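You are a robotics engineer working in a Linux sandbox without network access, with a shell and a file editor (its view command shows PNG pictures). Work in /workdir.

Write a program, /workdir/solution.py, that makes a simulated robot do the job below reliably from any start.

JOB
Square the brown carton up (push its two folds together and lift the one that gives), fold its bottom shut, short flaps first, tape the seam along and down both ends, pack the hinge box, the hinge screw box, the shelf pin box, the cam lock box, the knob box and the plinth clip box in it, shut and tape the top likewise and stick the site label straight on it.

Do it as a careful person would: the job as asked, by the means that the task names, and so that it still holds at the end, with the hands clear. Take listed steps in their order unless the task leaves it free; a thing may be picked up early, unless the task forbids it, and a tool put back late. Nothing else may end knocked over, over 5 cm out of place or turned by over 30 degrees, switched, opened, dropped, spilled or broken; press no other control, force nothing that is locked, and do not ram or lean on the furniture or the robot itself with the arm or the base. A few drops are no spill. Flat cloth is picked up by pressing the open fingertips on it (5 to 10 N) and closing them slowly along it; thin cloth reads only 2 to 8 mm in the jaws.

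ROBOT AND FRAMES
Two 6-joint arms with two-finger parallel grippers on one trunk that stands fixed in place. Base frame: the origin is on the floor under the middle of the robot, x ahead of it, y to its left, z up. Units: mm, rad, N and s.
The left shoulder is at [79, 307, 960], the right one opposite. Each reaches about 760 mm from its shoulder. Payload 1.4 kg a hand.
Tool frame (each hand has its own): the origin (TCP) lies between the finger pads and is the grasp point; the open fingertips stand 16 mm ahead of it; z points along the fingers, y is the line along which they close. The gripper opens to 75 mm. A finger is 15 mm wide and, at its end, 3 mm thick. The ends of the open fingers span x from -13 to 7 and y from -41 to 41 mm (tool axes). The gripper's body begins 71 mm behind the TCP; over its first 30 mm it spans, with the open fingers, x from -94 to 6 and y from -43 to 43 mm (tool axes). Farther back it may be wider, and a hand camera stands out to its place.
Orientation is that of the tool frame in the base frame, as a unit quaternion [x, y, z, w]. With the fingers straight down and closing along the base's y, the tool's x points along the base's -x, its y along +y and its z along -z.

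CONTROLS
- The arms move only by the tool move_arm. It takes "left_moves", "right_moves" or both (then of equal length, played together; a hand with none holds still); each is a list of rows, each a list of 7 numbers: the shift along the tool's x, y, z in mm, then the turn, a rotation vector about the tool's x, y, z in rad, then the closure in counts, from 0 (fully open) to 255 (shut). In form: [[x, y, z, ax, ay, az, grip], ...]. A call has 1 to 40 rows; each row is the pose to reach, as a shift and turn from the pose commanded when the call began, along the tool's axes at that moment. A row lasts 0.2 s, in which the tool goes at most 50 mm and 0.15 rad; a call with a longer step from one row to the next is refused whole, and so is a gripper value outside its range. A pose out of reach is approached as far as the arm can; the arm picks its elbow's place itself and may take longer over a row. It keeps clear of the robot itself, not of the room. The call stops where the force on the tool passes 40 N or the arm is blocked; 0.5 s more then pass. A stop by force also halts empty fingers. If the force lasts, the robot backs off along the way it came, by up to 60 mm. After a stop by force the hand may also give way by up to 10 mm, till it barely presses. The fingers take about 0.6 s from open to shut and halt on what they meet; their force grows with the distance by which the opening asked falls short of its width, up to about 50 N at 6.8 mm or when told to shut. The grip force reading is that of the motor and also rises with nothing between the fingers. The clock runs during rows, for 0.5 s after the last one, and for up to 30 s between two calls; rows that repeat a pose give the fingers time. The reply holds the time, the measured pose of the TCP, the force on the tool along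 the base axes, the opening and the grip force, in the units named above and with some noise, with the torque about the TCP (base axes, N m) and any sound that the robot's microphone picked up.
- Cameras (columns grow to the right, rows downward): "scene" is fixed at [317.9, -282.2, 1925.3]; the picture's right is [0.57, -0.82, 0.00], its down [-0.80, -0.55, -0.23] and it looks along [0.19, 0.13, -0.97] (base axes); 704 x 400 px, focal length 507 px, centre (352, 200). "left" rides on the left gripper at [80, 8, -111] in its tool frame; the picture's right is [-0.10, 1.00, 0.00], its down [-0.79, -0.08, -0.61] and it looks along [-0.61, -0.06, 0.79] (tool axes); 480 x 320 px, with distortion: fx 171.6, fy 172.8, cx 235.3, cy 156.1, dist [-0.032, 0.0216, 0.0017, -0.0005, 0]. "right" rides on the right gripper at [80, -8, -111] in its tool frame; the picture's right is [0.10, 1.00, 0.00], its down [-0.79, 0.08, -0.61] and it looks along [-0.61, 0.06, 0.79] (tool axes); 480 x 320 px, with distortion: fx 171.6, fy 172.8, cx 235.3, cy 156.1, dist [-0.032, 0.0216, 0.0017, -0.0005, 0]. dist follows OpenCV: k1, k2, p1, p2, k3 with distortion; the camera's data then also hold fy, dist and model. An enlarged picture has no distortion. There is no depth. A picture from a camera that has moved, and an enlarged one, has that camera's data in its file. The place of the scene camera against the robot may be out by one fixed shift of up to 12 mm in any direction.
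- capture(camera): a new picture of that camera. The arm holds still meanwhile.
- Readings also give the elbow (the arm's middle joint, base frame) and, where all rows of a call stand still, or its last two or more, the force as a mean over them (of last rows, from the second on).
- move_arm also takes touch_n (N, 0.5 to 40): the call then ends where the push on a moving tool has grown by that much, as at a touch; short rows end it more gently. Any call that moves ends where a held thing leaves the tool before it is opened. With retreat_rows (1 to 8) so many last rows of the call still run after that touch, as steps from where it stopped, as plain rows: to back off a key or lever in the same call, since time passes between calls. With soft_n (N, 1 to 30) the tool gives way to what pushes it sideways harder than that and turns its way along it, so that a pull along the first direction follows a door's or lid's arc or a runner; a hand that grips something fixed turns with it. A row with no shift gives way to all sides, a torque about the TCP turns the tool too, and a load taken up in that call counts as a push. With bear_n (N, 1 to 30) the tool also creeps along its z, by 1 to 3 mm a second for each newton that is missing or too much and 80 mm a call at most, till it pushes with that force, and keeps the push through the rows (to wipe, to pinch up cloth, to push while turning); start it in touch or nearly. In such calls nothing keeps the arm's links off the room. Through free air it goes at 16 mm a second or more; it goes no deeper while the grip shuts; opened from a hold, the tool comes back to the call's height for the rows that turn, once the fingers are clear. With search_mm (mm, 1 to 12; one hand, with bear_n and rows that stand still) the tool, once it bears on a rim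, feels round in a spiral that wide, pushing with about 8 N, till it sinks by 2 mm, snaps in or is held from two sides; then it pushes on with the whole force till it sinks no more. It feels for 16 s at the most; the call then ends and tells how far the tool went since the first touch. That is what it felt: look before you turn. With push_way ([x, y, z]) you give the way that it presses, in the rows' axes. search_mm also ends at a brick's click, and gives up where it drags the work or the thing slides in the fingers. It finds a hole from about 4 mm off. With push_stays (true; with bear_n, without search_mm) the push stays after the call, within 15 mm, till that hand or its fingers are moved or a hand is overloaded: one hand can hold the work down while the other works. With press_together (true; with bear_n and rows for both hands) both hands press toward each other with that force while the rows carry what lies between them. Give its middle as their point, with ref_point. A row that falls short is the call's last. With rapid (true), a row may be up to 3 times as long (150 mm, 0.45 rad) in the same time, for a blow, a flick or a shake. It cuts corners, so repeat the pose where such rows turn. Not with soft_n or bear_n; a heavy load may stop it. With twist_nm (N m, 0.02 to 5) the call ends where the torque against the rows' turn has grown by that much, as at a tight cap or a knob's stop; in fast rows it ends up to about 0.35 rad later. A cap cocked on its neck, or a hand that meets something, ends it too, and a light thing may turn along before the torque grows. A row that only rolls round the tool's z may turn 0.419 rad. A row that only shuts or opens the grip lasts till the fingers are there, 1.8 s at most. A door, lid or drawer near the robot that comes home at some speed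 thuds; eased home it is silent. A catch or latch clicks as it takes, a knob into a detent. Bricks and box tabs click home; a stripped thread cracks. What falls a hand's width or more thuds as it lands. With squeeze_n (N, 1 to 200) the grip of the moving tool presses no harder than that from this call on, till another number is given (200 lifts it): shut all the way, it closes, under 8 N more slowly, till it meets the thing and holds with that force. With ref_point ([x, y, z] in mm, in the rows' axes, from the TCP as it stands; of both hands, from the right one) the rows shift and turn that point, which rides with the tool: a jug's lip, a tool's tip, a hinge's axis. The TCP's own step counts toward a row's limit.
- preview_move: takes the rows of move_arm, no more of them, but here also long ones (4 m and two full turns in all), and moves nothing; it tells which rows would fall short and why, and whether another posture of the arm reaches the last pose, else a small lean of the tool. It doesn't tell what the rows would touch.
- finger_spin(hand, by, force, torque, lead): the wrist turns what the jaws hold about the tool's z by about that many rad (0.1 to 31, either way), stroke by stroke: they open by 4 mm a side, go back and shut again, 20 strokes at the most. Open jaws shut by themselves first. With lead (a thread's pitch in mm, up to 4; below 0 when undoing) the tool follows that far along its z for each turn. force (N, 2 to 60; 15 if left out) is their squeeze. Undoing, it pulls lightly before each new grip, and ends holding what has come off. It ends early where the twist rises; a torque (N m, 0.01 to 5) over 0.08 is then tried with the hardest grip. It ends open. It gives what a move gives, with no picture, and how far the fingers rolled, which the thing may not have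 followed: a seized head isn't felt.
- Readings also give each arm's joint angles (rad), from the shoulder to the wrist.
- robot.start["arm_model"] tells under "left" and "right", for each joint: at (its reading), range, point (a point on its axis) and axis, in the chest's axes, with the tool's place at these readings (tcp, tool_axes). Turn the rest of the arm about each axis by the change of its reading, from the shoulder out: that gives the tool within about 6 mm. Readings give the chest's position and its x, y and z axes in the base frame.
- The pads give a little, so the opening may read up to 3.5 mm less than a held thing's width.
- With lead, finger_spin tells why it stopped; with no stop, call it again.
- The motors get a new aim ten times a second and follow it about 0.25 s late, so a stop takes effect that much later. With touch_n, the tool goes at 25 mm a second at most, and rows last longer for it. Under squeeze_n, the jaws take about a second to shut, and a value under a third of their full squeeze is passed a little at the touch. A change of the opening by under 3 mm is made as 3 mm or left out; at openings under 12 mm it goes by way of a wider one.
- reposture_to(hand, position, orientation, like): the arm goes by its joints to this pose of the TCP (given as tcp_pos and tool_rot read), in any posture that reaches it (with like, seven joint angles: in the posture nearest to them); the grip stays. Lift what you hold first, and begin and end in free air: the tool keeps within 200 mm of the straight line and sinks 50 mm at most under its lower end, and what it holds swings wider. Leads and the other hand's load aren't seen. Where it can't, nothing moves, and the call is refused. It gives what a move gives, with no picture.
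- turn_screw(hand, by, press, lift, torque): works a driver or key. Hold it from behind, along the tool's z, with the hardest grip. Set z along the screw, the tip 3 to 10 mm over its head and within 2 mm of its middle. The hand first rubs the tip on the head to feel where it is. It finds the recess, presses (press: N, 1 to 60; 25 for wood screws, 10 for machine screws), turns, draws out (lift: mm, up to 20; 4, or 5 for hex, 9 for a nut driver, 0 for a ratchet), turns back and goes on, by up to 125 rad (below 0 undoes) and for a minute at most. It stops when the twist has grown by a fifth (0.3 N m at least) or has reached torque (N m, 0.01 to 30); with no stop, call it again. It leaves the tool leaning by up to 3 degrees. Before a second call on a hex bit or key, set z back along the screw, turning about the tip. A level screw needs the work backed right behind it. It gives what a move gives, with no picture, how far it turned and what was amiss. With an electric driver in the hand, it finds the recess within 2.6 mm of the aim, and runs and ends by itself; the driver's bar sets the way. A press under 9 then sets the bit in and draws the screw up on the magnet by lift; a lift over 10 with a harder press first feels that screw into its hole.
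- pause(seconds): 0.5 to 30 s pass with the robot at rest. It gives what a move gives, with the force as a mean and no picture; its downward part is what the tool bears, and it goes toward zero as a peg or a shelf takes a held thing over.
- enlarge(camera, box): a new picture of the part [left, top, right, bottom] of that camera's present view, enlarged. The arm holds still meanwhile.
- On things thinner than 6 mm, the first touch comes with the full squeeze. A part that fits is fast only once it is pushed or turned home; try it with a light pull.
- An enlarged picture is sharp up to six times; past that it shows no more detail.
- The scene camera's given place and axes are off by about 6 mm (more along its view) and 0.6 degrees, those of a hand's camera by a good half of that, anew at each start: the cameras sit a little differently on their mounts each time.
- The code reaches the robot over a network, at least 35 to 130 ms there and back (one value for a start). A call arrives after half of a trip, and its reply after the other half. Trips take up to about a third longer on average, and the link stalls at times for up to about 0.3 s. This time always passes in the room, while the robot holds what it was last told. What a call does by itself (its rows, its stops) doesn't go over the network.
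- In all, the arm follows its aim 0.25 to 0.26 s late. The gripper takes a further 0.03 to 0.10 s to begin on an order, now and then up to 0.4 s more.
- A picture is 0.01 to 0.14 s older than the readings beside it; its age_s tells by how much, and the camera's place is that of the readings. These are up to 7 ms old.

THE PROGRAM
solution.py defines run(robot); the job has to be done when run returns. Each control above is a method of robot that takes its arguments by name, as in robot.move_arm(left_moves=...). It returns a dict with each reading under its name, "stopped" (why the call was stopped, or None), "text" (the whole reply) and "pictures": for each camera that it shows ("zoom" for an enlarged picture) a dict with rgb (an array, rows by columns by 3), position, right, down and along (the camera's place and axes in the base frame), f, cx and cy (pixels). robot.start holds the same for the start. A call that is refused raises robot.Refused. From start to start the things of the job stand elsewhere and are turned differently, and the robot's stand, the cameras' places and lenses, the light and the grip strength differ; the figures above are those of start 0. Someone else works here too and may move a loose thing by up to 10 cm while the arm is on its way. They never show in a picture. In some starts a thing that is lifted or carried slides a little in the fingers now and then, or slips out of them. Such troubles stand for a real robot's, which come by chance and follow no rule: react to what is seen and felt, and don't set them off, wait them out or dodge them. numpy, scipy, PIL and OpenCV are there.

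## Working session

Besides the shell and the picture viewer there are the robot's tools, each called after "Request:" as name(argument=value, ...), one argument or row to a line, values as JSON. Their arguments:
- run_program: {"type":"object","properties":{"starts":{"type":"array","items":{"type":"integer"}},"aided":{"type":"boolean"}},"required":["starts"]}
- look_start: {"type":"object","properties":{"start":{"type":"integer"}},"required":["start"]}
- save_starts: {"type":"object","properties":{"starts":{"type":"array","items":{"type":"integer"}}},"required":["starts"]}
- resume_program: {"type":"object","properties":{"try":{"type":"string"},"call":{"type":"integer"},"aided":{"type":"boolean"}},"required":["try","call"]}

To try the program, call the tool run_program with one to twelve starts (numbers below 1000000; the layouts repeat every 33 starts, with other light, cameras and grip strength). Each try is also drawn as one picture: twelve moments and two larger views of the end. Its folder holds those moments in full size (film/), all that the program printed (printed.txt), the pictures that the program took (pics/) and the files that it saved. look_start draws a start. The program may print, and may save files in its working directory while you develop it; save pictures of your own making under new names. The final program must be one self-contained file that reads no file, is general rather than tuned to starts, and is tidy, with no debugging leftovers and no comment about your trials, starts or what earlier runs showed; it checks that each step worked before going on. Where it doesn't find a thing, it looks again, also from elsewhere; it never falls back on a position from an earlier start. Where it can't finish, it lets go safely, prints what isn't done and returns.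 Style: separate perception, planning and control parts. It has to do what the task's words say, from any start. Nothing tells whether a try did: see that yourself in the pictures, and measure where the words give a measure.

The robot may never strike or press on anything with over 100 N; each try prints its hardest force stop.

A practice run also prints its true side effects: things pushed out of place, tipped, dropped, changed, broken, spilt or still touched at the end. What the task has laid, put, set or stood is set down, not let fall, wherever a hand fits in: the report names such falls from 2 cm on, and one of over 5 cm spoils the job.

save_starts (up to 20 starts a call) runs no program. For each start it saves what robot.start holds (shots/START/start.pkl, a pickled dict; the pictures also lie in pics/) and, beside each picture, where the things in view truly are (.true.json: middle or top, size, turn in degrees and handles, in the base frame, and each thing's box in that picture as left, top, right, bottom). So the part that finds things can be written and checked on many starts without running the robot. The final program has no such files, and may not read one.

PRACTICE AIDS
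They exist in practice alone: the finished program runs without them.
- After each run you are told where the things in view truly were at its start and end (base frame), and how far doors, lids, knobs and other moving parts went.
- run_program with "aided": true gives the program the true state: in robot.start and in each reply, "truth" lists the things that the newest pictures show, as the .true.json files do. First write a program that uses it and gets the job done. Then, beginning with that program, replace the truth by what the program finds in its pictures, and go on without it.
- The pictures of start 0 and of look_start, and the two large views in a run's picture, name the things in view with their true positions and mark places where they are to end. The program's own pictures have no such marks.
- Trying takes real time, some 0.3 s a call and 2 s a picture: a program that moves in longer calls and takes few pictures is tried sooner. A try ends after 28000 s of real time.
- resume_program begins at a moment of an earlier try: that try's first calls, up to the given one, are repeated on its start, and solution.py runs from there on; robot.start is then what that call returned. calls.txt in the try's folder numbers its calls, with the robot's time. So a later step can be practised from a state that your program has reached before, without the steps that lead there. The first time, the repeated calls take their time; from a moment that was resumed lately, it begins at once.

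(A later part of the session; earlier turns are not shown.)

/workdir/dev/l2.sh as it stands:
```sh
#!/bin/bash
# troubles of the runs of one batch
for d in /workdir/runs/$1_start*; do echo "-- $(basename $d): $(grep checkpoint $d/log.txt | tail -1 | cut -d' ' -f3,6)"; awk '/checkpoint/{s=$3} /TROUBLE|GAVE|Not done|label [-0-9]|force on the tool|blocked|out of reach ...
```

Request:
run_program(
  starts=[17,18,33,36,37,38,41,42],
  aided=true,
)

```text
start 17: the program ran to its end; ended at 999 s after 643 calls; force stops 1, the hardest at 40 N; side effects: none; picture: runs/086_start17/film.png
truly, at the start (base frame, mm): hinge box middle [295.0, 4.0, 758.0], turned -2.0 degrees; brown carton inside top [423.0, -253.0, 828.0], turned -98.0 degrees; hinge screw box middle [313.0, 170.0, 756.0], turned -57.0 degrees; shelf pin box middle [395.0, -95.0, 754.0], turned 96.0 degrees; cam lock box middle [392.0, 70.0, 757.0], turned -88.0 degrees; knob box middle [392.0, -9.0, 759.0], turned -92.0 degrees; plinth clip box middle [408.0, 165.0, 757.0], turned -151.0 degrees; site label middle [515.0, -25.0, 815.0], turned -90.0 degrees; brown carton left bottom flap middle [383.0, -212.0, 749.0], turned to 0.0 degrees (shut 90.0, open 0.0); brown carton front bottom flap middle [374.0, -246.0, 742.0], turned to 0.0 degrees (shut 90.0, open 0.0); brown carton left wall middle [472.0, -224.0, 749.0], turned to 2.0 degrees (shut 90.0, open 0.0); brown carton back bottom flap middle [351.0, -415.0, 752.0], turned to 0.0 degrees (shut 90.0, open 0.0); brown carton back wall middle [444.0, -427.0, 752.0], turned to 178.0 degrees (shut 90.0, open 0.0); brown carton left top flap middle [561.0, -237.0, 749.0], turned to 0.0 degrees (shut 90.0, open 0.0); brown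 carton front top flap middle [560.0, -272.0, 742.0], turned to 0.0 degrees (shut 90.0, open 0.0); label feeder middle [541.0, -25.0, 777.0], turned -90.0 degrees
truly, at the end (base frame, mm): brown carton middle [523.0, -285.0, 792.0], turned -65.0 degrees; hinge box middle [442.0, -395.0, 765.0], turned -154.0 degrees; brown carton inside top [444.0, -321.0, 748.0], turned -65.0 degrees; hinge screw box middle [507.0, -374.0, 763.0], turned -154.0 degrees; shelf pin box middle [416.0, -327.0, 759.0], turned 27.0 degrees; cam lock box middle [471.0, -310.0, 762.0], turned -154.0 degrees; knob box middle [418.0, -341.0, 799.0], turned -155.0 degrees; plinth clip box middle [473.0, -324.0, 797.0], turned -155.0 degrees; site label middle [410.0, -345.0, 845.0], turned -154.0 degrees; brown carton back wall middle [366.0, -359.0, 792.0], turned to 90.6 degrees (shut 90.0, open 0.0); brown carton back top flap middle [405.0, -341.0, 843.0], turned to 90.2 degrees (shut 90.0, open 0.0)
truly, parts that move: brown carton left bottom flap turns from 90 (shut) to 0 (open) degrees: 0 at the start, -0.2 to 163.9 on the way, 89.7 at the end; brown carton front bottom flap turns from 90 (shut) to 0 (open) degrees: 0 at the start, -1.5 to 90.3 on the way, 90 at the end; brown carton left wall turns from 90 (shut) to 0 (open) degrees: 2 at the start, 2 to 135 on the way, 89.4 at the end; brown carton back bottom flap turns from 90 (shut) to 0 (open) degrees: 0 at the start, -4.1 to 90.3 on the way, 90 at the end; brown carton back wall turns from 90 (shut) to 0 (open) degrees: 178 at the start, 45 to 178 on the way, 90.6 at the end; brown carton left top flap turns from 90 (shut) to 0 (open) degrees: 0 at the start, -1.5 to 163.1 on the way, 90 at the end; brown carton front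 top flap turns from 90 (shut) to 0 (open) degrees: 0 at the start, -6.6 to 90.3 on the way, 90.2 at the end; brown carton back top flap turns from 90 (shut) to 0 (open) degrees: 0 at the start, 0 to 90.3 on the way, 90.2 at the end
Trying again, since stopped in row 18 (left hand): the force on the tool passed its limit at 40 N (the readings are from after the stop); the commanded pose is now the measured one.
The carton is packed, taped and labelled.

start 18: the program ran to its end; ended at 1096 s after 674 calls; force stops 0; side effects: none; picture: runs/086_start18/film.png
truly, at the start (base frame, mm): brown carton middle [341.0, -184.0, 742.0], turned -97.0 degrees; hinge box middle [475.0, 243.0, 758.0], turned 13.0 degrees; brown carton inside top [297.0, -179.0, 828.0], turned -97.0 degrees; hinge screw box middle [308.0, 283.0, 756.0], turned -134.0 degrees; shelf pin box middle [281.0, 28.0, 754.0], turned -76.0 degrees; cam lock box middle [323.0, 178.0, 757.0], turned -85.0 degrees; knob box middle [421.0, 137.0, 759.0], turned -129.0 degrees; plinth clip box middle [428.0, -1.0, 757.0], turned 60.0 degrees; site label middle [550.0, 93.0, 815.0], turned -85.0 degrees; brown carton left wall middle [346.0, -149.0, 749.0], turned to 2.0 degrees (shut 90.0, open 0.0); brown carton front top flap middle [435.0, -196.0, 742.0], turned to 0.0 degrees (shut 90.0, open 0.0); brown carton left top flap middle [435.0, -161.0, 749.0], turned to 0.0 degrees (shut 90.0, open 0.0); brown carton back wall middle [320.0, -353.0, 752.0], turned to 178.0 degrees (shut 90.0, open 0.0); brown carton back top flap middle [413.0, -365.0, 752.0], turned to 0.0 degrees (shut 90.0, open 0.0); brown carton front bottom flap middle [248.0, -172.0, 742.0], turned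 to 0.0 degrees (shut 90.0, open 0.0); brown carton left bottom flap middle [257.0, -138.0, 749.0], turned to 0.0 degrees (shut 90.0, open 0.0)
truly, at the end (base frame, mm): brown carton middle [546.0, -305.0, 792.0], turned -67.0 degrees; hinge box middle [464.0, -414.0, 765.0], turned 23.0 degrees; brown carton inside top [466.0, -339.0, 748.0], turned -67.0 degrees; hinge screw box middle [531.0, -400.0, 763.0], turned -157.0 degrees; shelf pin box middle [438.0, -346.0, 759.0], turned -155.0 degrees; cam lock box middle [488.0, -317.0, 763.0], turned -156.0 degrees; knob box middle [442.0, -357.0, 799.0], turned -157.0 degrees; plinth clip box middle [497.0, -343.0, 797.0], turned 24.0 degrees; site label middle [428.0, -354.0, 845.0], turned -157.0 degrees; brown carton back wall middle [387.0, -374.0, 792.0], turned to 90.5 degrees (shut 90.0, open 0.0)
truly, parts that move: brown carton left wall turns from 90 (shut) to 0 (open) degrees: 2 at the start, 2 to 135 on the way, 89.5 at the end; brown carton front top flap turns from 90 (shut) to 0 (open) degrees: 0 at the start, -9.6 to 90.3 on the way, 90.2 at the end; brown carton left top flap turns from 90 (shut) to 0 (open) degrees: 0 at the start, -1.5 to 162.9 on the way, 90 at the end; brown carton back wall turns from 90 (shut) to 0 (open) degrees: 178 at the start, 45 to 178 on the way, 90.5 at the end; brown carton back top flap turns from 90 (shut) to 0 (open) degrees: 0 at the start, 0 to 90.3 on the way, 90.2 at the end; brown carton front bottom flap turns from 90 (shut) to 0 (open) degrees: 0 at the start, -2.2 to 90.3 on the way, 90 at the end; brown carton left bottom flap turns from 90 (shut) to 0 (open) degrees: 0 at the start, 0 to 158.3 on the way, 89.7 at the end; brown carton back bottom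 flap turns from 90 (shut) to 0 (open) degrees: 0 at the start, -7.7 to 90.3 on the way, 90 at the end
The carton is packed, taped and labelled.

start 33: the program ran to its end; ended at 991 s after 627 calls; force stops 0; side effects: none; picture: runs/086_start33/film.png
truly, at the start (base frame, mm): hinge box middle [407.0, 112.0, 758.0], turned -112.0 degrees; brown carton inside top [500.0, -270.0, 828.0], turned -90.0 degrees; hinge screw box middle [386.0, -28.0, 756.0], turned 164.0 degrees; shelf pin box middle [461.0, -96.0, 754.0], turned -159.0 degrees; cam lock box middle [628.0, 78.0, 757.0], turned -86.0 degrees; knob box middle [531.0, 67.0, 759.0], turned -2.0 degrees; plinth clip box middle [542.0, -88.0, 757.0], turned -89.0 degrees; site label middle [665.0, -25.0, 815.0], turned -90.0 degrees; brown carton left bottom flap middle [455.0, -235.0, 749.0], turned to 0.0 degrees (shut 90.0, open 0.0); brown carton front bottom flap middle [451.0, -270.0, 742.0], turned to 0.0 degrees (shut 90.0, open 0.0); brown carton left wall middle [545.0, -235.0, 749.0], turned to 2.0 degrees (shut 90.0, open 0.0); brown carton back bottom flap middle [451.0, -440.0, 752.0], turned to 0.0 degrees (shut 90.0, open 0.0); brown carton back wall middle [545.0, -440.0, 752.0], turned to 178.0 degrees (shut 90.0, open 0.0); brown carton left top flap middle [635.0, -235.0, 749.0], turned to 0.0 degrees (shut 90.0, open 0.0); brown carton front top flap middle [639.0, -270.0, 742.0], turned to 0.0 degrees (shut 90.0, open 0.0)
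truly, at the end (base frame, mm): hinge box middle [467.0, -382.0, 765.0], turned -158.0 degrees; hinge screw box middle [532.0, -366.0, 763.0], turned 23.0 degrees; shelf pin box middle [438.0, -315.0, 759.0], turned -154.0 degrees; knob box middle [444.0, -325.0, 799.0], turned -158.0 degrees; plinth clip box middle [499.0, -315.0, 797.0], turned -154.0 degrees; site label middle [432.0, -329.0, 845.0], turned -156.0 degrees; brown carton back wall middle [389.0, -346.0, 792.0], turned to 90.6 degrees (shut 90.0, open 0.0)
truly, parts that move: brown carton left bottom flap turns from 90 (shut) to 0 (open) degrees: 0 at the start, 0 to 165.1 on the way, 89.7 at the end; brown carton front bottom flap turns from 90 (shut) to 0 (open) degrees: 0 at the start, -1.5 to 90.3 on the way, 90 at the end; brown carton left wall turns from 90 (shut) to 0 (open) degrees: 2 at the start, 2 to 135 on the way, 89.4 at the end; brown carton back bottom flap turns from 90 (shut) to 0 (open) degrees: 0 at the start, -2.2 to 90.3 on the way, 90 at the end; brown carton back wall turns from 90 (shut) to 0 (open) degrees: 178 at the start, 45 to 178 on the way, 90.6 at the end; brown carton left top flap turns from 90 (shut) to 0 (open) degrees: 0 at the start, -1.4 to 163 on the way, 90 at the end; brown carton front top flap turns from 90 (shut) to 0 (open) degrees: 0 at the start, -2.1 to 90.3 on the way, 90.2 at the end; brown carton back top flap turns from 90 (shut) to 0 (open) degrees: 0 at the start, -0.9 to 90.3 on the way, 90.2 at the end
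The carton is packed, taped and labelled.

start 36: the program ran to its end; ended at 1045 s after 686 calls; force stops 0; side effects: none; picture: runs/086_start36/film.png
truly, at the start (base frame, mm): brown carton middle [518.0, -265.0, 742.0], turned -86.0 degrees; hinge box middle [443.0, 200.0, 758.0], turned -129.0 degrees; brown carton inside top [473.0, -268.0, 828.0], turned -86.0 degrees; hinge screw box middle [398.0, 26.0, 756.0], turned -151.0 degrees; shelf pin box middle [428.0, -93.0, 754.0], turned -96.0 degrees; cam lock box middle [556.0, 168.0, 757.0], turned -64.0 degrees; knob box middle [546.0, 57.0, 759.0], turned -117.0 degrees; plinth clip box middle [525.0, -75.0, 757.0], turned -117.0 degrees; site label middle [726.0, -72.0, 815.0], turned -62.0 degrees; brown carton front bottom flap middle [424.0, -271.0, 742.0], turned to 0.0 degrees (shut 90.0, open 0.0); brown carton left bottom flap middle [426.0, -236.0, 749.0], turned to 0.0 degrees (shut 90.0, open 0.0); brown carton back bottom flap middle [436.0, -441.0, 752.0], turned to 0.0 degrees (shut 90.0, open 0.0); brown carton left wall middle [516.0, -230.0, 749.0], turned to 2.0 degrees (shut 90.0, open 0.0); brown carton back wall middle [529.0, -434.0, 752.0], turned to 178.0 degrees (shut 90.0, open 0.0); brown carton left top flap middle [605.0, -224.0, 749.0], turned to 0.0 degrees (shut 90.0, open 0.0); brown carton front top flap middle [611.0, -259.0, 742.0], turned to 0.0 degrees (shut 90.0, open 0.0)
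truly, at the end (base frame, mm): brown carton middle [570.0, -265.0, 792.0], turned -65.0 degrees; hinge box middle [491.0, -376.0, 765.0], turned -156.0 degrees; hinge screw box middle [555.0, -355.0, 763.0], turned -156.0 degrees; shelf pin box middle [463.0, -309.0, 759.0], turned -152.0 degrees; cam lock box middle [517.0, -288.0, 762.0], turned -153.0 degrees; knob box middle [470.0, -318.0, 799.0], turned -160.0 degrees; plinth clip box middle [522.0, -304.0, 797.0], turned -153.0 degrees; site label middle [451.0, -323.0, 845.0], turned 23.0 degrees
truly, parts that move: brown carton front bottom flap turns from 90 (shut) to 0 (open) degrees: 0 at the start, -1.5 to 90.3 on the way, 90 at the end; brown carton left bottom flap turns from 90 (shut) to 0 (open) degrees: 0 at the start, 0 to 154.7 on the way, 89.7 at the end; brown carton back bottom flap turns from 90 (shut) to 0 (open) degrees: 0 at the start, -1.7 to 90.3 on the way, 90 at the end; brown carton left wall turns from 90 (shut) to 0 (open) degrees: 2 at the start, 2 to 135 on the way, 90.5 at the end; brown carton back wall turns from 90 (shut) to 0 (open) degrees: 178 at the start, 45 to 178 on the way, 89.5 at the end; brown carton left top flap turns from 90 (shut) to 0 (open) degrees: 0 at the start, -1.4 to 152.3 on the way, 89.9 at the end; brown carton front top flap turns from 90 (shut) to 0 (open) degrees: 0 at the start, -5.8 to 90.3 on the way, 90.2 at the end; brown carton back top flap turns from 90 (shut) to 0 (open) degrees: 0 at the start, 0 to 90.3 on the way, 90.2 at the end
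Trying again, since the carton did not open.
Trying again, since the hinge screw box is not where it was.
The carton is packed, taped and labelled.

start 37: the program ran to its end; ended at 961 s after 619 calls; force stops 0; side effects: none; picture: runs/086_start37/film.png
truly, at the start (base frame, mm): brown carton middle [477.0, -218.0, 742.0], turned -90.0 degrees; hinge box middle [575.0, 232.0, 758.0], turned 59.0 degrees; brown carton inside top [432.0, -218.0, 828.0], turned -90.0 degrees; hinge screw box middle [467.0, 20.0, 756.0], turned 159.0 degrees; shelf pin box middle [348.0, 40.0, 754.0], turned 98.0 degrees; cam lock box middle [464.0, 226.0, 757.0], turned 9.0 degrees; knob box middle [354.0, 206.0, 759.0], turned 80.0 degrees; plinth clip box middle [454.0, 121.0, 757.0], turned -38.0 degrees; site label middle [616.0, 72.0, 815.0], turned -103.0 degrees; brown carton left bottom flap middle [387.0, -183.0, 749.0], turned to 0.0 degrees (shut 90.0, open 0.0); brown carton front bottom flap middle [383.0, -218.0, 742.0], turned to 0.0 degrees (shut 90.0, open 0.0); brown carton left wall middle [477.0, -183.0, 749.0], turned to 2.0 degrees (shut 90.0, open 0.0); brown carton back bottom flap middle [383.0, -388.0, 752.0], turned to 0.0 degrees (shut 90.0, open 0.0); brown carton back wall middle [477.0, -388.0, 752.0], turned to 178.0 degrees (shut 90.0, open 0.0); brown carton left top flap middle [567.0, -183.0, 749.0], turned to 0.0 degrees (shut 90.0, open 0.0); brown carton front top flap middle [570.0, -218.0, 742.0], turned to 0.0 degrees (shut 90.0, open 0.0)
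truly, at the end (base frame, mm): brown carton middle [558.0, -257.0, 792.0], turned -66.0 degrees; hinge screw box middle [541.0, -349.0, 763.0], turned 23.0 degrees; shelf pin box middle [451.0, -299.0, 757.0], turned 24.0 degrees; cam lock box middle [504.0, -279.0, 762.0], turned -155.0 degrees; knob box middle [453.0, -307.0, 797.0], turned 23.0 degrees; plinth clip box middle [509.0, -297.0, 797.0], turned -154.0 degrees; site label middle [442.0, -311.0, 845.0], turned -157.0 degrees
truly, parts that move: brown carton left bottom flap turns from 90 (shut) to 0 (open) degrees: 0 at the start, 0 to 165.7 on the way, 89.7 at the end; brown carton front bottom flap turns from 90 (shut) to 0 (open) degrees: 0 at the start, -1.7 to 90.3 on the way, 90 at the end; brown carton left wall turns from 90 (shut) to 0 (open) degrees: 2 at the start, 2 to 135 on the way, 89.5 at the end; brown carton back bottom flap turns from 90 (shut) to 0 (open) degrees: 0 at the start, -5.3 to 90.3 on the way, 90 at the end; brown carton back wall turns from 90 (shut) to 0 (open) degrees: 178 at the start, 45 to 178 on the way, 90.5 at the end; brown carton left top flap turns from 90 (shut) to 0 (open) degrees: 0 at the start, -1.4 to 163.3 on the way, 90 at the end; brown carton front top flap turns from 90 (shut) to 0 (open) degrees: 0 at the start, -2.1 to 90.3 on the way, 90.2 at the end; brown carton back top flap turns from 90 (shut) to 0 (open) degrees: 0 at the start, -0.3 to 90.3 on the way, 90.2 at the end
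The carton is packed, taped and labelled.

start 38: the program ran to its end; ended at 1005 s after 668 calls; force stops 0; side effects: none; picture: runs/086_start38/film.png
truly, at the start (base frame, mm): brown carton middle [491.0, -179.0, 742.0], turned -87.0 degrees; hinge box middle [349.0, 276.0, 758.0], turned 18.0 degrees; brown carton inside top [446.0, -181.0, 828.0], turned -87.0 degrees; hinge screw box middle [313.0, 66.0, 756.0], turned 134.0 degrees; shelf pin box middle [443.0, 217.0, 754.0], turned -127.0 degrees; cam lock box middle [551.0, 258.0, 757.0], turned -156.0 degrees; knob box middle [423.0, 130.0, 759.0], turned -94.0 degrees; plinth clip box middle [450.0, 45.0, 757.0], turned 151.0 degrees; site label middle [556.0, 46.0, 815.0], turned -104.0 degrees; brown carton left bottom flap middle [399.0, -149.0, 749.0], turned to 0.0 degrees (shut 90.0, open 0.0); brown carton front bottom flap middle [397.0, -184.0, 742.0], turned to 0.0 degrees (shut 90.0, open 0.0); brown carton left wall middle [489.0, -144.0, 749.0], turned to 2.0 degrees (shut 90.0, open 0.0); brown carton back bottom flap middle [406.0, -354.0, 752.0], turned to 0.0 degrees (shut 90.0, open 0.0); brown carton left top flap middle [579.0, -139.0, 749.0], turned to 0.0 degrees (shut 90.0, open 0.0); brown carton front top flap middle [584.0, -174.0, 742.0], turned to 0.0 degrees (shut 90.0, open 0.0); label feeder middle [582.0, 40.0, 777.0], turned -104.0 degrees
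truly, at the end (base frame, mm): brown carton middle [571.0, -271.0, 792.0], turned -66.0 degrees; hinge box middle [491.0, -380.0, 765.0], turned 22.0 degrees; hinge screw box middle [553.0, -359.0, 763.0], turned 24.0 degrees; shelf pin box middle [463.0, -312.0, 759.0], turned -154.0 degrees; knob box middle [467.0, -320.0, 799.0], turned -157.0 degrees; plinth clip box middle [523.0, -309.0, 797.0], turned -155.0 degrees; site label middle [452.0, -321.0, 845.0], turned -154.0 degrees
truly, parts that move: brown carton left bottom flap turns from 90 (shut) to 0 (open) degrees: 0 at the start, 0 to 156.4 on the way, 89.7 at the end; brown carton front bottom flap turns from 90 (shut) to 0 (open) degrees: 0 at the start, -1.5 to 90.3 on the way, 90 at the end; brown carton left wall turns from 90 (shut) to 0 (open) degrees: 2 at the start, 2 to 135 on the way, 90.5 at the end; brown carton back bottom flap turns from 90 (shut) to 0 (open) degrees: 0 at the start, -4.9 to 90.3 on the way, 90 at the end; brown carton left top flap turns from 90 (shut) to 0 (open) degrees: 0 at the start, -1.4 to 154.1 on the way, 89.9 at the end; brown carton front top flap turns from 90 (shut) to 0 (open) degrees: 0 at the start, -2.1 to 90.3 on the way, 90.2 at the end; brown carton back wall turns from 90 (shut) to 0 (open) degrees: 178 at the start, 45 to 178 on the way, 89.5 at the end; brown carton back top flap turns from 90 (shut) to 0 (open) degrees: 0 at the start, -0.2 to 90.3 on the way, 90.2 at the end
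Trying again, since the fingers did not close on the shelf pin box as they should.
The carton is packed, taped and labelled.

start 41: the program ran to its end; ended at 1029 s after 653 calls; force stops 0; side effects: none; picture: runs/086_start41/film.png
truly, at the start (base frame, mm): brown carton middle [458.0, -141.0, 742.0], turned -69.0 degrees; hinge box middle [373.0, 278.0, 758.0], turned 46.0 degrees; brown carton inside top [417.0, -157.0, 828.0], turned -69.0 degrees; hinge screw box middle [375.0, 152.0, 756.0], turned 43.0 degrees; shelf pin box middle [346.0, 41.0, 754.0], turned -177.0 degrees; cam lock box middle [499.0, 262.0, 757.0], turned 135.0 degrees; knob box middle [540.0, 157.0, 759.0], turned -104.0 degrees; plinth clip box middle [502.0, 60.0, 757.0], turned -76.0 degrees; site label middle [648.0, 104.0, 815.0], turned -82.0 degrees; brown carton left bottom flap middle [362.0, -140.0, 749.0], turned to 0.0 degrees (shut 90.0, open 0.0); brown carton front bottom flap middle [371.0, -175.0, 742.0], turned to 0.0 degrees (shut 90.0, open 0.0); brown carton left wall middle [446.0, -108.0, 749.0], turned to 2.0 degrees (shut 90.0, open 0.0); brown carton left top flap middle [530.0, -76.0, 749.0], turned to 0.0 degrees (shut 90.0, open 0.0); brown carton front top flap middle [546.0, -108.0, 742.0], turned to 0.0 degrees (shut 90.0, open 0.0); brown carton back bottom flap middle [431.0, -333.0, 752.0], turned to 0.0 degrees (shut 90.0, open 0.0); brown carton back wall middle [519.0, -300.0, 752.0], turned to 178.0 degrees (shut 90.0, open 0.0)
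truly, at the end (base frame, mm): brown carton middle [581.0, -281.0, 792.0], turned -68.0 degrees; hinge box middle [496.0, -391.0, 765.0], turned 21.0 degrees; brown carton inside top [500.0, -313.0, 748.0], turned -68.0 degrees; hinge screw box middle [559.0, -375.0, 763.0], turned 21.0 degrees; shelf pin box middle [470.0, -321.0, 757.0], turned 24.0 degrees; knob box middle [473.0, -331.0, 797.0], turned -160.0 degrees; plinth clip box middle [530.0, -320.0, 797.0], turned -157.0 degrees; site label middle [459.0, -333.0, 845.0], turned -159.0 degrees
truly, parts that move: brown carton left bottom flap turns from 90 (shut) to 0 (open) degrees: 0 at the start, 0 to 157.6 on the way, 89.7 at the end; brown carton front bottom flap turns from 90 (shut) to 0 (open) degrees: 0 at the start, -2.7 to 90.3 on the way, 90 at the end; brown carton left wall turns from 90 (shut) to 0 (open) degrees: 2 at the start, 2 to 135 on the way, 89.5 at the end; brown carton left top flap turns from 90 (shut) to 0 (open) degrees: 0 at the start, -1.5 to 164.8 on the way, 89.9 at the end; brown carton front top flap turns from 90 (shut) to 0 (open) degrees: 0 at the start, -2.3 to 90.3 on the way, 90.2 at the end; brown carton back bottom flap turns from 90 (shut) to 0 (open) degrees: 0 at the start, -3.5 to 90.4 on the way, 90 at the end; brown carton back wall turns from 90 (shut) to 0 (open) degrees: 178 at the start, 45 to 178 on the way, 90.5 at the end; brown carton back top flap turns from 90 (shut) to 0 (open) degrees: 0 at the start, -1 to 90.3 on the way, 90.2 at the end
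Trying again, since the cam lock box is not where it was.
The carton is packed, taped and labelled.

start 42: the program ran to its end; ended at 1073 s after 662 calls; force stops 0; side effects: none; picture: runs/086_start42/film.png
truly, at the start (base frame, mm): brown carton middle [442.0, -228.0, 742.0], turned -89.0 degrees; hinge box middle [271.0, 116.0, 758.0], turned -73.0 degrees; brown carton inside top [397.0, -228.0, 828.0], turned -89.0 degrees; hinge screw box middle [285.0, -12.0, 756.0], turned -115.0 degrees; shelf pin box middle [494.0, 142.0, 754.0], turned -174.0 degrees; cam lock box middle [344.0, 218.0, 757.0], turned 39.0 degrees; knob box middle [385.0, 34.0, 759.0], turned -104.0 degrees; plinth clip box middle [427.0, -55.0, 757.0], turned 93.0 degrees; site label middle [541.0, 4.0, 815.0], turned -92.0 degrees; brown carton left bottom flap middle [351.0, -194.0, 749.0], turned to 0.0 degrees (shut 90.0, open 0.0); brown carton front bottom flap middle [348.0, -229.0, 742.0], turned to 0.0 degrees (shut 90.0, open 0.0); brown carton left wall middle [441.0, -192.0, 749.0], turned to 2.0 degrees (shut 90.0, open 0.0); brown carton back bottom flap middle [351.0, -399.0, 752.0], turned to 0.0 degrees (shut 90.0, open 0.0); brown carton left top flap middle [531.0, -191.0, 749.0], turned to 0.0 degrees (shut 90.0, open 0.0); brown carton front top flap middle [536.0, -226.0, 742.0], turned to 0.0 degrees (shut 90.0, open 0.0); brown carton back wall middle [445.0, -397.0, 752.0], turned to 178.0 degrees (shut 90.0, open 0.0)
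truly, at the end (base frame, mm): brown carton middle [545.0, -260.0, 792.0], turned -66.0 degrees; hinge box middle [466.0, -368.0, 765.0], turned 24.0 degrees; hinge screw box middle [530.0, -350.0, 763.0], turned -156.0 degrees; shelf pin box middle [430.0, -305.0, 757.0], turned -155.0 degrees; cam lock box middle [496.0, -279.0, 762.0], turned 29.0 degrees; knob box middle [444.0, -309.0, 797.0], turned -157.0 degrees; plinth clip box middle [497.0, -298.0, 797.0], turned 26.0 degrees; site label middle [425.0, -312.0, 845.0], turned -156.0 degrees
truly, parts that move: brown carton left bottom flap turns from 90 (shut) to 0 (open) degrees: 0 at the start, 0 to 155.7 on the way, 89.7 at the end; brown carton front bottom flap turns from 90 (shut) to 0 (open) degrees: 0 at the start, -2.3 to 90.3 on the way, 90 at the end; brown carton left wall turns from 90 (shut) to 0 (open) degrees: 2 at the start, 2 to 135 on the way, 90.6 at the end; brown carton back bottom flap turns from 90 (shut) to 0 (open) degrees: 0 at the start, -4.2 to 90.3 on the way, 90 at the end; brown carton left top flap turns from 90 (shut) to 0 (open) degrees: 0 at the start, -2.7 to 152 on the way, 89.9 at the end; brown carton front top flap turns from 90 (shut) to 0 (open) degrees: 0 at the start, -1.9 to 90.3 on the way, 90.2 at the end; brown carton back wall turns from 90 (shut) to 0 (open) degrees: 178 at the start, 45 to 178 on the way, 89.4 at the end; brown carton back top flap turns from 90 (shut) to 0 (open) degrees: 0 at the start, -0.1 to 90.3 on the way, 90.2 at the end
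The carton is packed, taped and labelled.
```

```bash
cd /workdir; rm -rf dev_bak3; cp -r dev dev_bak3; bash dev/l2.sh 086 | cut -c1-120; for d in runs/086_start*; do echo -n "$d: "; grep "   held" $d/log.txt | sed 's/\[ */[/g; s/ *\]/]/g' | awk '{printf("%s ", $NF)}' | tr -d ']'; grep -A10 "roller (112, 12, 42)" $d/log.txt | awk '{ if ($1=="held") printf(" | "); else if ($0 ~ /heard/) printf("%s ", $NF) }'; echo; done; grep -B8 -A6 "TROUBLE" runs/086_start17/log.txt | cut -c1-200
```

```text
-- 086_start17: 21 t988
01    !! 89 stopped in row 18 (left hand): the force on the tool passed its limit at 40 N (the readings are from after t
01 TROUBLE 89 stopped in row 18 (left hand): the force on the tool passed its limit at 40 N (the readings are from after
20    label -41,-7,2 1.40 {'name': 'site label', 'centre': [410.0, -345.0, 845.0], 'size': [76.0, 114.0, 0.0], 'yaw': -1
-- 086_start18: 21 t1085
20    label -41,4,2 0.27 {'name': 'site label', 'centre': [428.0, -354.0, 845.0], 'size': [76.0, 114.0, 0.0], 'yaw': -15
-- 086_start33: 21 t980
20    label -41,-1,2 0.27 {'name': 'site label', 'centre': [432.0, -329.0, 845.0], 'size': [76.0, 114.0, 0.0], 'yaw': -1
-- 086_start36: 21 t1035
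01 TROUBLE 76 the carton did not open
12 TROUBLE 345 the hinge screw box is not where it was
20    label -46,-3,2 0.95 {'name': 'site label', 'centre': [451.0, -323.0, 845.0], 'size': [76.0, 114.0, 0.0], 'yaw': 23
-- 086_start37: 21 t951
20    label -41,-1,2 0.09 {'name': 'site label', 'centre': [442.0, -311.0, 845.0], 'size': [76.0, 114.0, 0.0], 'yaw': -1
-- 086_start38: 21 t995
12 TROUBLE 355 the fingers did not close on the shelf pin box as they should
20    label -43,0,2 2.58 {'name': 'site label', 'centre': [452.0, -321.0, 845.0], 'size': [76.0, 114.0, 0.0], 'yaw': -15
-- 086_start41: 21 t1018
12 TROUBLE 388 the cam lock box is not where it was
20    label -46,-2,2 0.20 {'name': 'site label', 'centre': [459.0, -333.0, 845.0], 'size': [76.0, 114.0, 0.0], 'yaw': -1
-- 086_start42: 21 t1063
20    label -46,1,2 0.05 {'name': 'site label', 'centre': [425.0, -312.0, 845.0], 'size': [76.0, 114.0, 0.0], 'yaw': -15
runs/086_start17: 2.3 -16.2 -0. 0.1 -7. -1.1 -0.1 0.1  | rip rip rip snap  | rip rip rip snap 
runs/086_start18: 2.3 -2.8 0.4 -0.1 -0.6 -1.1 -0. 0.2  | rip rip rip snap  | rip rip rip snap 
runs/086_start33: -3.6 -0.9 0.2 -0.5 -4.5 -1.1 -0.5 0.6  | rip rip rip snap  | rip rip rip snap 
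runs/086_start36: -13.8 -1.2 -0.1 -0.4 -3.5 -0. 0.1 -0.5  | rip rip rip snap  | rip rip rip snap 
runs/086_start37: 1.9 -1.5 -0.1 -1. -5.6 -0.8 -0.2 -0.4  | rip rip rip snap  | rip rip rip snap 
runs/086_start38: 4.8 -0.6 0. -0.3 4.9 -0.1 0.4 0.5  | rip rip rip snap  | rip rip rip snap 
runs/086_start41: -15. -0.5 -0.2 -0.3 -14.2 -1. -0. -0.1  | rip rip rip snap  | rip rip rip snap 
runs/086_start42: -0.1 0.1 -0.2 0.4 -0.7 -1.3 -0.2 0.1  | rip rip rip snap  | rip rip rip snap 
[68]  saw carton by srl [0.6, 0.84] at 459,-345/-8 moved -1,0/-0.2 spread 3 flaps 0,0,0,0
[74]  saw carton by srl [0.62, 0.92] at 458,-344/-3 moved -2,1/0.0 spread 3 flaps 0,0,0,0
    truth: carton 459,-257,742 yaw -93.0 tilt 0, bw 178, lw 2
plan Fork(64) 0.97 Anchor(55 22) 0.61
[79]  saw carton by srl [0.64, 0.87] at 459,-344/-3 moved 0,0/0.2 spread 3 flaps 0,0,1,0
   flat 401.97 [ -29.  -272.5   12.2] [-20.5 129.3   0.8]
   span 14.36
   !! 89 stopped in row 18 (left hand): the force on the tool passed its limit at 40 N (the readings are from after the stop)
TROUBLE 89 stopped in row 18 (left hand): the force on the tool passed its limit at 40 N (the readings are from after the stop); the commanded pose is now the measured one
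    truth: carton 459,-329,744 yaw -94.0 tilt 1, bw 118, lw 62
[96]  saw carton by srl [0.16, 0.32] at 421,-325/-6 moved -37,37/-3.3 spread 79 flaps 2,0,1,0
[96]  saw carton by srl [0.4, 0.75] at 413,-386/-6 moved -40,57/-3.3 spread 16 flaps 0,0,1,0
[96]  saw carton by srl [0.3, 0.75] at 413,-386/-6 moved -41,52/-3.3 spread 16 flaps 0,0,1,0
[96]  saw carton by srl [0.21, 0.22] at 430,-385/0 moved -25,39/3.2 spread 34 flaps 0,0,1,0
[96]  saw carton by srl [0.18, 0.21, np.float64(1.9)] at 407,-395/9 moved -49,0/11.6 spread 58 flaps 0,0,1,0
```

View /workdir/runs/086_start36/film.png

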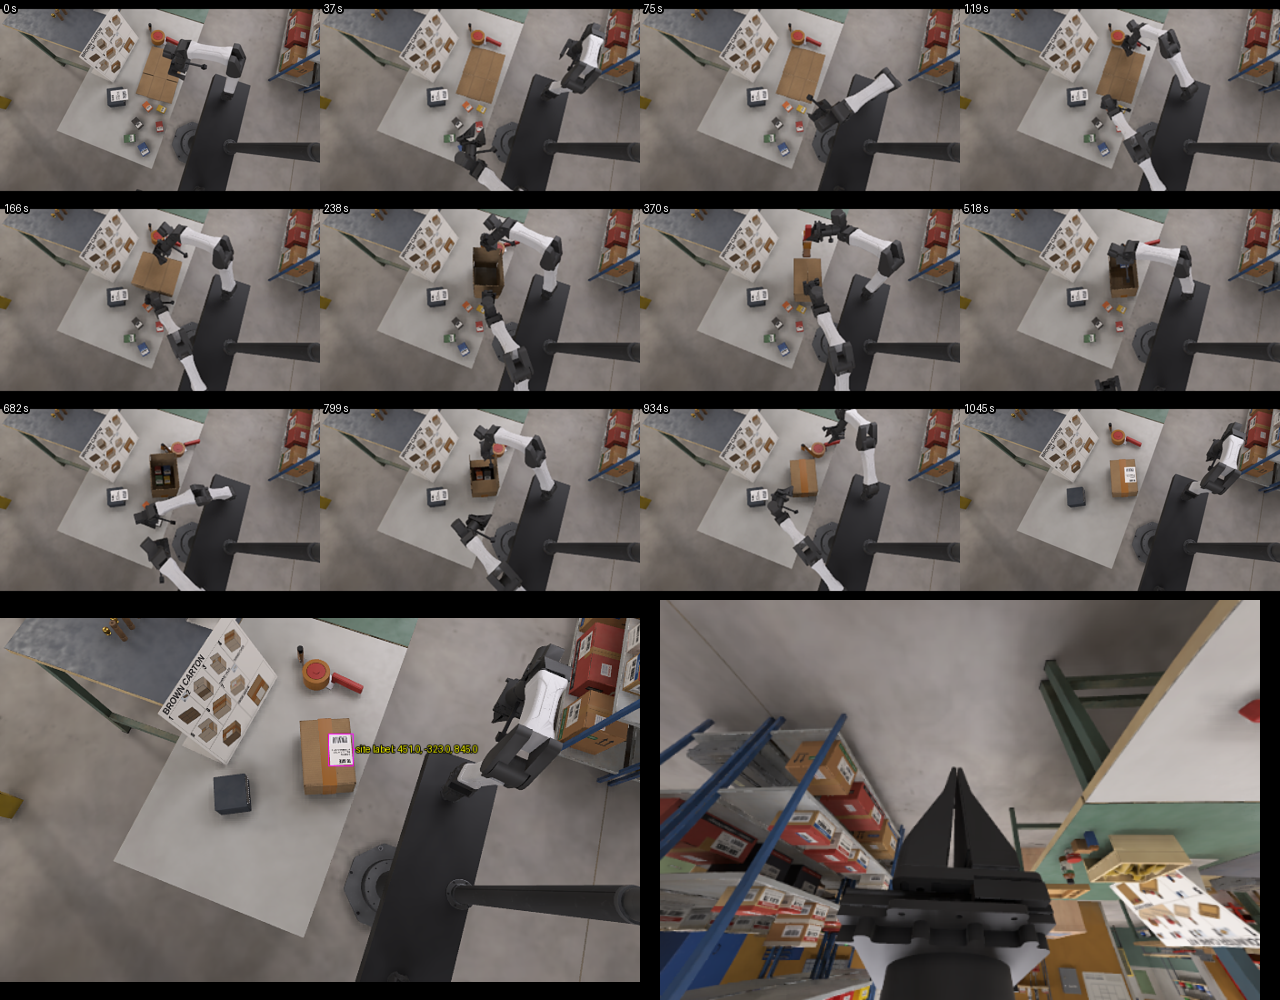

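```bash
cd /workdir; awk '/^class Manoeuvre/{p=1} /^class Glance/{p=0} /^class Anchor/{p=1} /^class StandUp/{p=0} p' dev/g_moves.py; cat dev/b_arm.py; sed -n 86,92p runs/086_start17/calls.txt | cut -c1-300
```

```text
class Manoeuvre:
    """The steps of one hand in a frame. Its choices, each listed best first, are made to suit the room."""

    side, choices = "right", {}

    def __init__(self, frame, **given):
        self.frame, self.ease = frame, 0.0
        vars(self).update(given)

    def varied(self, **changes):
        return type(self)(**{**vars(self), **changes})

    def step(self, pose, opening, force=NO_FORCE, part=TIP):
        return Step(self.frame @ pose, opening, self.frame.R @ force, part)

    def load(self):
        return Load()

    def outline(self):
        """Enough of its steps to judge the room that it needs; the first is where it begins."""
        raise NotImplementedError

    def reaches(self):
        """More steps that have to be within reach."""
        return []

    def balls(self, arm):
        """Balls that cover the arm all through its outline."""
        return np.vstack([arm_balls(arm, arm.joints(step.pose), np.vstack([hand_balls(step.opening), self.load().balls]))
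                          for step in self.outline()])

    def suited(self, arms, obstacles):
        """The same manoeuvre with its open choices made and its ease rated."""
        free = {name: values for name, values in self.choices.items() if name not in vars(self)}

        def variant(ranks):
            return self.varied(**{name: free[name][rank] for name, rank in zip(free, ranks)})

        def ease_of(ranks):
            trial = variant(ranks)
            arm = arms[trial.side]
            return min([ease(arm, trial.outline(), obstacles, trial.load()),
                        *(arm.room(step.pose) / (12 * DEG) for step in trial.reaches())])

        options = itertools.product(*(range(len(values)) for values in free.values()))
        best, found = choose(options, ease_of, lambda ranks: 0.06 * sum(ranks))
        return variant(best).varied(ease=found)


class Anchor(Manoeuvre):
    """The shut left hand on the table beside the left fold; later it shifts the carton and leans clear of it."""

    side, choices = "left", dict(pitch=(85, 75, 65, 55), lean=(22, 32, 42))

    def at(self, out, up, push=0.0, down=0.0, shifted=0.0, clear=0.0):
        clear = max(clear, np.interp(self.spread, (70, 100), (0, 1)))
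        point = (self.along, 125 + out - self.shift * shifted, up)
        pose = facing(point, 0, self.pitch, 0, -self.lean - (45 - self.lean) * clear, TIP_CORNER)
        return self.step(pose, SHUT, vec(0, -push, -down), TIP_CORNER)

    def landing(self):
        return [self.at(5, 10), self.at(4, 4), self.at(0, 3), self.at(0, 0, down=8)]

    def shifting(self):
        return [self.at(0, 0, 2, 2), self.at(-2, 12, 3), self.at(-2, 12, 3, 0, 0.8, 0.3), self.at(-2, 12, 3, 0, 1, 1),
                self.at(0, 0, 2, 5, 1, 1)]

    def leaving(self):
        return [self.at(out, up, shifted=1, clear=1) for out, up in ((0, 0), (8, 20), (60, 75), (150, 130))]

    def outline(self):
        return [self.at(10, 50), self.at(5, 8), self.at(0, 8, shifted=1, clear=1), *self.leaving()[1:]]

    def reaches(self):
        return self.landing() + self.shifting()


class Fork(Manoeuvre):
    """The open right hand on the right fold: one pad pushes it, and the other finger keeps the top wall down."""

    choices = dict(pitch=(88, 80, 72, 64, 56))
    LEAN = 14.0
    PAD_END = vec(7, -OPEN / 2, 16)
    drop = FULL_DROP = OPEN * sin(LEAN)

    @staticmethod
    def force(spread):
        """Sideways and upward: the push toward the other fold that bends the walls at this angle."""
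        torque = np.interp(spread, (30, 45), (560, 450))
        return vec(240 + 170 * cos(spread), -170 * sin(spread)) * torque / (170 * 240 * sin(spread))

    def at(self, y, z, push=0.0, lift=0.0):
        pose = facing((self.along - 7, y, z), 0, self.pitch, 0, self.LEAN, self.PAD_END)
        return self.step(pose, OPEN, vec(0, push, lift), self.PAD_END)

    def on(self, spread, effort=1.0, shifted=0.0, off=0.0, down=0.0):
        push, lift = self.force(spread) * effort
        y = -123 - 170 * cos(spread) + self.drop * min(sin(self.LEAN), cos(spread) / sin(spread)) - self.shift * shifted
        return self.at(y - min(off, 15), 6 + 170 * sin(spread) - self.drop + off, push, lift - down)

    def seated(self, tool, spread):
        """The same manoeuvre for a fingertip that has come to sit this far below the fold."""
        height = (self.frame.inv() @ tool @ self.PAD_END)[2]
        return self.varied(drop=np.clip(6 + 170 * sin(spread) - height, 0, self.FULL_DROP))

    def entry(self):
        if self.spread < Carton.STILL_FLAT / DEG:
            return [self.at(-306, 60), self.at(-306, 8)]
        return [self.on(self.spread, 0, off=off) for off in (50, 8)]

    def outline(self):
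        return [*self.entry(), self.on(max(self.spread, 45)), self.on(75), self.on(75, shifted=1),
                self.on(145, shifted=1), self.on(85, 0, 1, 50)]




# A waypoint of a hand: its pose, its opening, and the force that a part of it exerts there.
Step = collections.namedtuple("Step", "pose opening force part", defaults=(None, NO_FORCE, TIP))

# What a hand carries, in its tool frame: balls that cover it, its weight and its centre of mass.
Load = collections.namedtuple("Load", "balls weight balance", defaults=(np.zeros((0, 4)), 0.0, TIP))


class Arm:
    """An arm's kinematics, with the errors by which the real arm differs from its readings.

    The joints are swing, shoulder, elbow, pitch, yaw and roll. The errors are a small turn and
    shift of each joint's frame and of the camera's seat; the joints also sag and have some play.
    """

    SHOULDER_OUT, UPPER_ARM, FOREARM, FOREARM_RISE, WRIST_LINK = 20.0, 264.0, 245.0, 60.0, 74.0
    LINKS = np.array([(0, 0, 0), (SHOULDER_OUT, 0, 0), (0, 0, UPPER_ARM), (FOREARM, 0, FOREARM_RISE),
                      (WRIST_LINK, 0, 0), (0, 0, 0)])
    AXES = np.array([EZ, EY, EY, EY, EZ, EX])
    WRIST_TO_TCP = vec(44.0, 0.0, 166.3)
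    TOOL = Pose.aimed((0, 0, 0), EX, -EZ).stepped(WRIST_TO_TCP)
    LOW = vec(-2.58, -1.535, 0.035, -1.535, -1.535, -2.059)
    HIGH = vec(2.58, 2.059, 3.054, 1.535, 1.535, 2.059)
    USUAL = vec(0.0, 0.2, 1.9, 0.4, 0.0, 0.0)
    STIFFNESS = vec(80, 80, 80, 10, 10, 10) * 1000.0
    SAG, PLAY = vec(0, 0.3, 0, 1.1, 0, 0) * DEG / 300, vec(0, 0.1, 0.25, 0.2, 0.25, 0.15) * DEG
    ERROR_SPREAD = np.ravel(np.array([(0.3, 0.7, 0.5, 7, 3, 2), (0.1, 0.4, 0.1, 0.5, 0.5, 3), (0.1, 0.3, 0.1, 0.5, 0.5, 1),
                                      (0.1, 2.0, 0.1, 1.5, 0.5, 0.5), (0.2, 0.6, 2.0, 1.5, 0.5, 0.5),
                                      (2.5, 0.3, 0.8, 3, 0.5, 0.5), (0.25, 0.25, 0.25, 3, 2.5, 2.5)]) * np.repeat((DEG, 1), 3))

    def __init__(self, side):
        self.side = side
        self.base = vec(60, 300 if side == "left" else -300, 960)
        self.errors = np.zeros(len(self.ERROR_SPREAD))
        self.offsets = np.zeros(6)

    def set_errors(self, errors):
        self.errors = errors
        self.offsets = self.joints(self.real_chain(self.USUAL)[1]) - self.USUAL

    def joints(self, tool):
        """The joint angles of the ideal arm for a tool pose; None if it is too far."""
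        wrist = tool @ -self.WRIST_TO_TCP - self.base
        swing = math.atan2(wrist[1], wrist[0])
        c, s = math.cos(swing), math.sin(swing)
        local = np.array([[c, s, 0], [-s, c, 0], [0, 0, 1]]) @ tool.R
        yaw = math.asin(max(-1.0, min(1.0, local[1, 2])))
        pitch = math.atan2(-local[2, 2], local[0, 2])
        up = vec(math.sin(pitch), 0, math.cos(pitch))
        roll = math.atan2(up @ local[:, 1], -up @ local[:, 0])
        out = math.hypot(wrist[0], wrist[1]) - self.SHOULDER_OUT - self.WRIST_LINK * math.cos(pitch)
        high = wrist[2] + self.WRIST_LINK * math.sin(pitch)
        fore, reach = math.hypot(self.FOREARM, self.FOREARM_RISE), math.hypot(out, high)
        cos_bend = (reach ** 2 - self.UPPER_ARM ** 2 - fore ** 2) / (2 * self.UPPER_ARM * fore)
        if abs(cos_bend) >= 1:
            return None
        bend = math.acos(cos_bend)
        shoulder = math.atan2(out, high) - math.atan2(fore * math.sin(bend), self.UPPER_ARM + fore * cos_bend)
        elbow = bend + math.atan2(self.FOREARM_RISE, self.FOREARM)
        return vec(swing, shoulder, elbow, pitch - shoulder - elbow + math.pi / 2, yaw, roll)

    def room(self, tool):
        """How far (rad) the tightest joint is from its end; below zero if the pose can't be had."""
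        q = self.joints(tool)
        if q is None:
            return -1.0
        read = q - self.offsets
        stretch = min(q[2], read[2]) - math.atan2(self.FOREARM_RISE, self.FOREARM) - 0.25
        return min((read - self.LOW).min(), (self.HIGH - read).min(), stretch, math.pi / 2 - 0.03 - abs(q[4]))

    def chain(self, q, errors=None):
        """The frames of the six joints, and the tool's pose."""
        frame, frames = Pose(self.base), []
        for k, angle in enumerate(q - vec(0, 0, math.pi / 2, 0, 0, 0)):
            link = Pose(self.LINKS[k], spun(self.AXES[k] * angle))
            frame = frame @ (link if errors is None else displaced(link, errors[6 * k:6 * k + 6]))
            frames.append(frame)
        return frames, frame @ self.TOOL

    def lines(self, frames):
        """A point and the direction of each joint's axis."""
        return np.array([f.p for f in frames]), np.array([f.R @ axis for f, axis in zip(frames, self.AXES)])

    def real_chain(self, q):
        frames, tool = self.chain(q)
        points, axes = self.lines(frames)
        levers = -np.cross(axes, tool @ (-40, 0, -110) - points)[:, 2]
        return self.chain(q + self.SAG * levers + self.PLAY * np.tanh(levers / 10), self.errors)

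    def real(self, read):
        """Where the tool is when it is read at this pose."""
        q = self.joints(read)
        return read if q is None else self.real_chain(q)[1]

    def reading(self, tool):
        """The pose to command so that the tool really gets to this one."""
        read = self.chain(self.joints(tool) - self.offsets)[1]
        for _ in range(2):
            read = tool @ self.real(read).inv() @ read
        return read

    def camera(self, read, told):
        """The real pose of the hand's camera, and the twist of it that each error makes."""
        frames, tool = self.real_chain(self.joints(read))
        camera = tool @ displaced(read.inv() @ told, self.errors[36:])
        pairs = zip(frames + [camera], [Pose()] + frames[:-1] + [tool])
        return camera, np.vstack([frame_twists(Pose(frame.p, parent.R)) for frame, parent in pairs])

    def levers(self, tool, part):
        """The torque on each joint for a unit force of a part of the hand along each axis."""
        points, axes = self.lines(self.chain(self.joints(tool))[0])
        return np.cross(axes, tool @ part - points)

    def aim(self, step, load):
        """The pose to aim at so that the soft arm, with its load, stands at the step and exerts its force."""
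        q = self.joints(step.pose)
        if q is None or not (load.weight or np.any(step.force)):
            return step.pose
        torques = self.levers(step.pose, step.part) @ step.force + self.levers(step.pose, load.balance)[:, 2] * load.weight
        return self.chain(q + torques / self.STIFFNESS)[1]

    def push(self, tool, aim, part, load):
        """The force that a part of the hand exerts when the arm is held off its aim like this."""
        torques = (self.joints(aim) - self.joints(tool)) * self.STIFFNESS - self.levers(tool, load.balance)[:, 2] * load.weight
        trust = vec(1, 1, 1, 4, 4, 4)
        return np.linalg.lstsq(self.levers(tool, part) * trust[:, None], torques * trust, rcond=None)[0]


def frame_twists(frame):
    """Unit turns about a frame's axes and unit shifts along them, as twists about the origin."""
    axes = frame.R.T
    return np.block([[axes, np.cross(frame.p, axes)], [np.zeros((3, 3)), axes]])


def displaced(frame, error):
    """A frame turned about its origin and shifted by six small values along its parent's axes."""
    return Pose(frame.p + error[3:], spun(error[:3]) @ frame.R)
86 146.2 s move_arm
87 148.6 s move_arm
88 151.1 s move_arm
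89 155.2 s move_arm
90 155.4 s enlarge
91 156.2 s move_arm
92 158.0 s move_arm
```

View /workdir/runs/086_start17/peek_0090.jpg

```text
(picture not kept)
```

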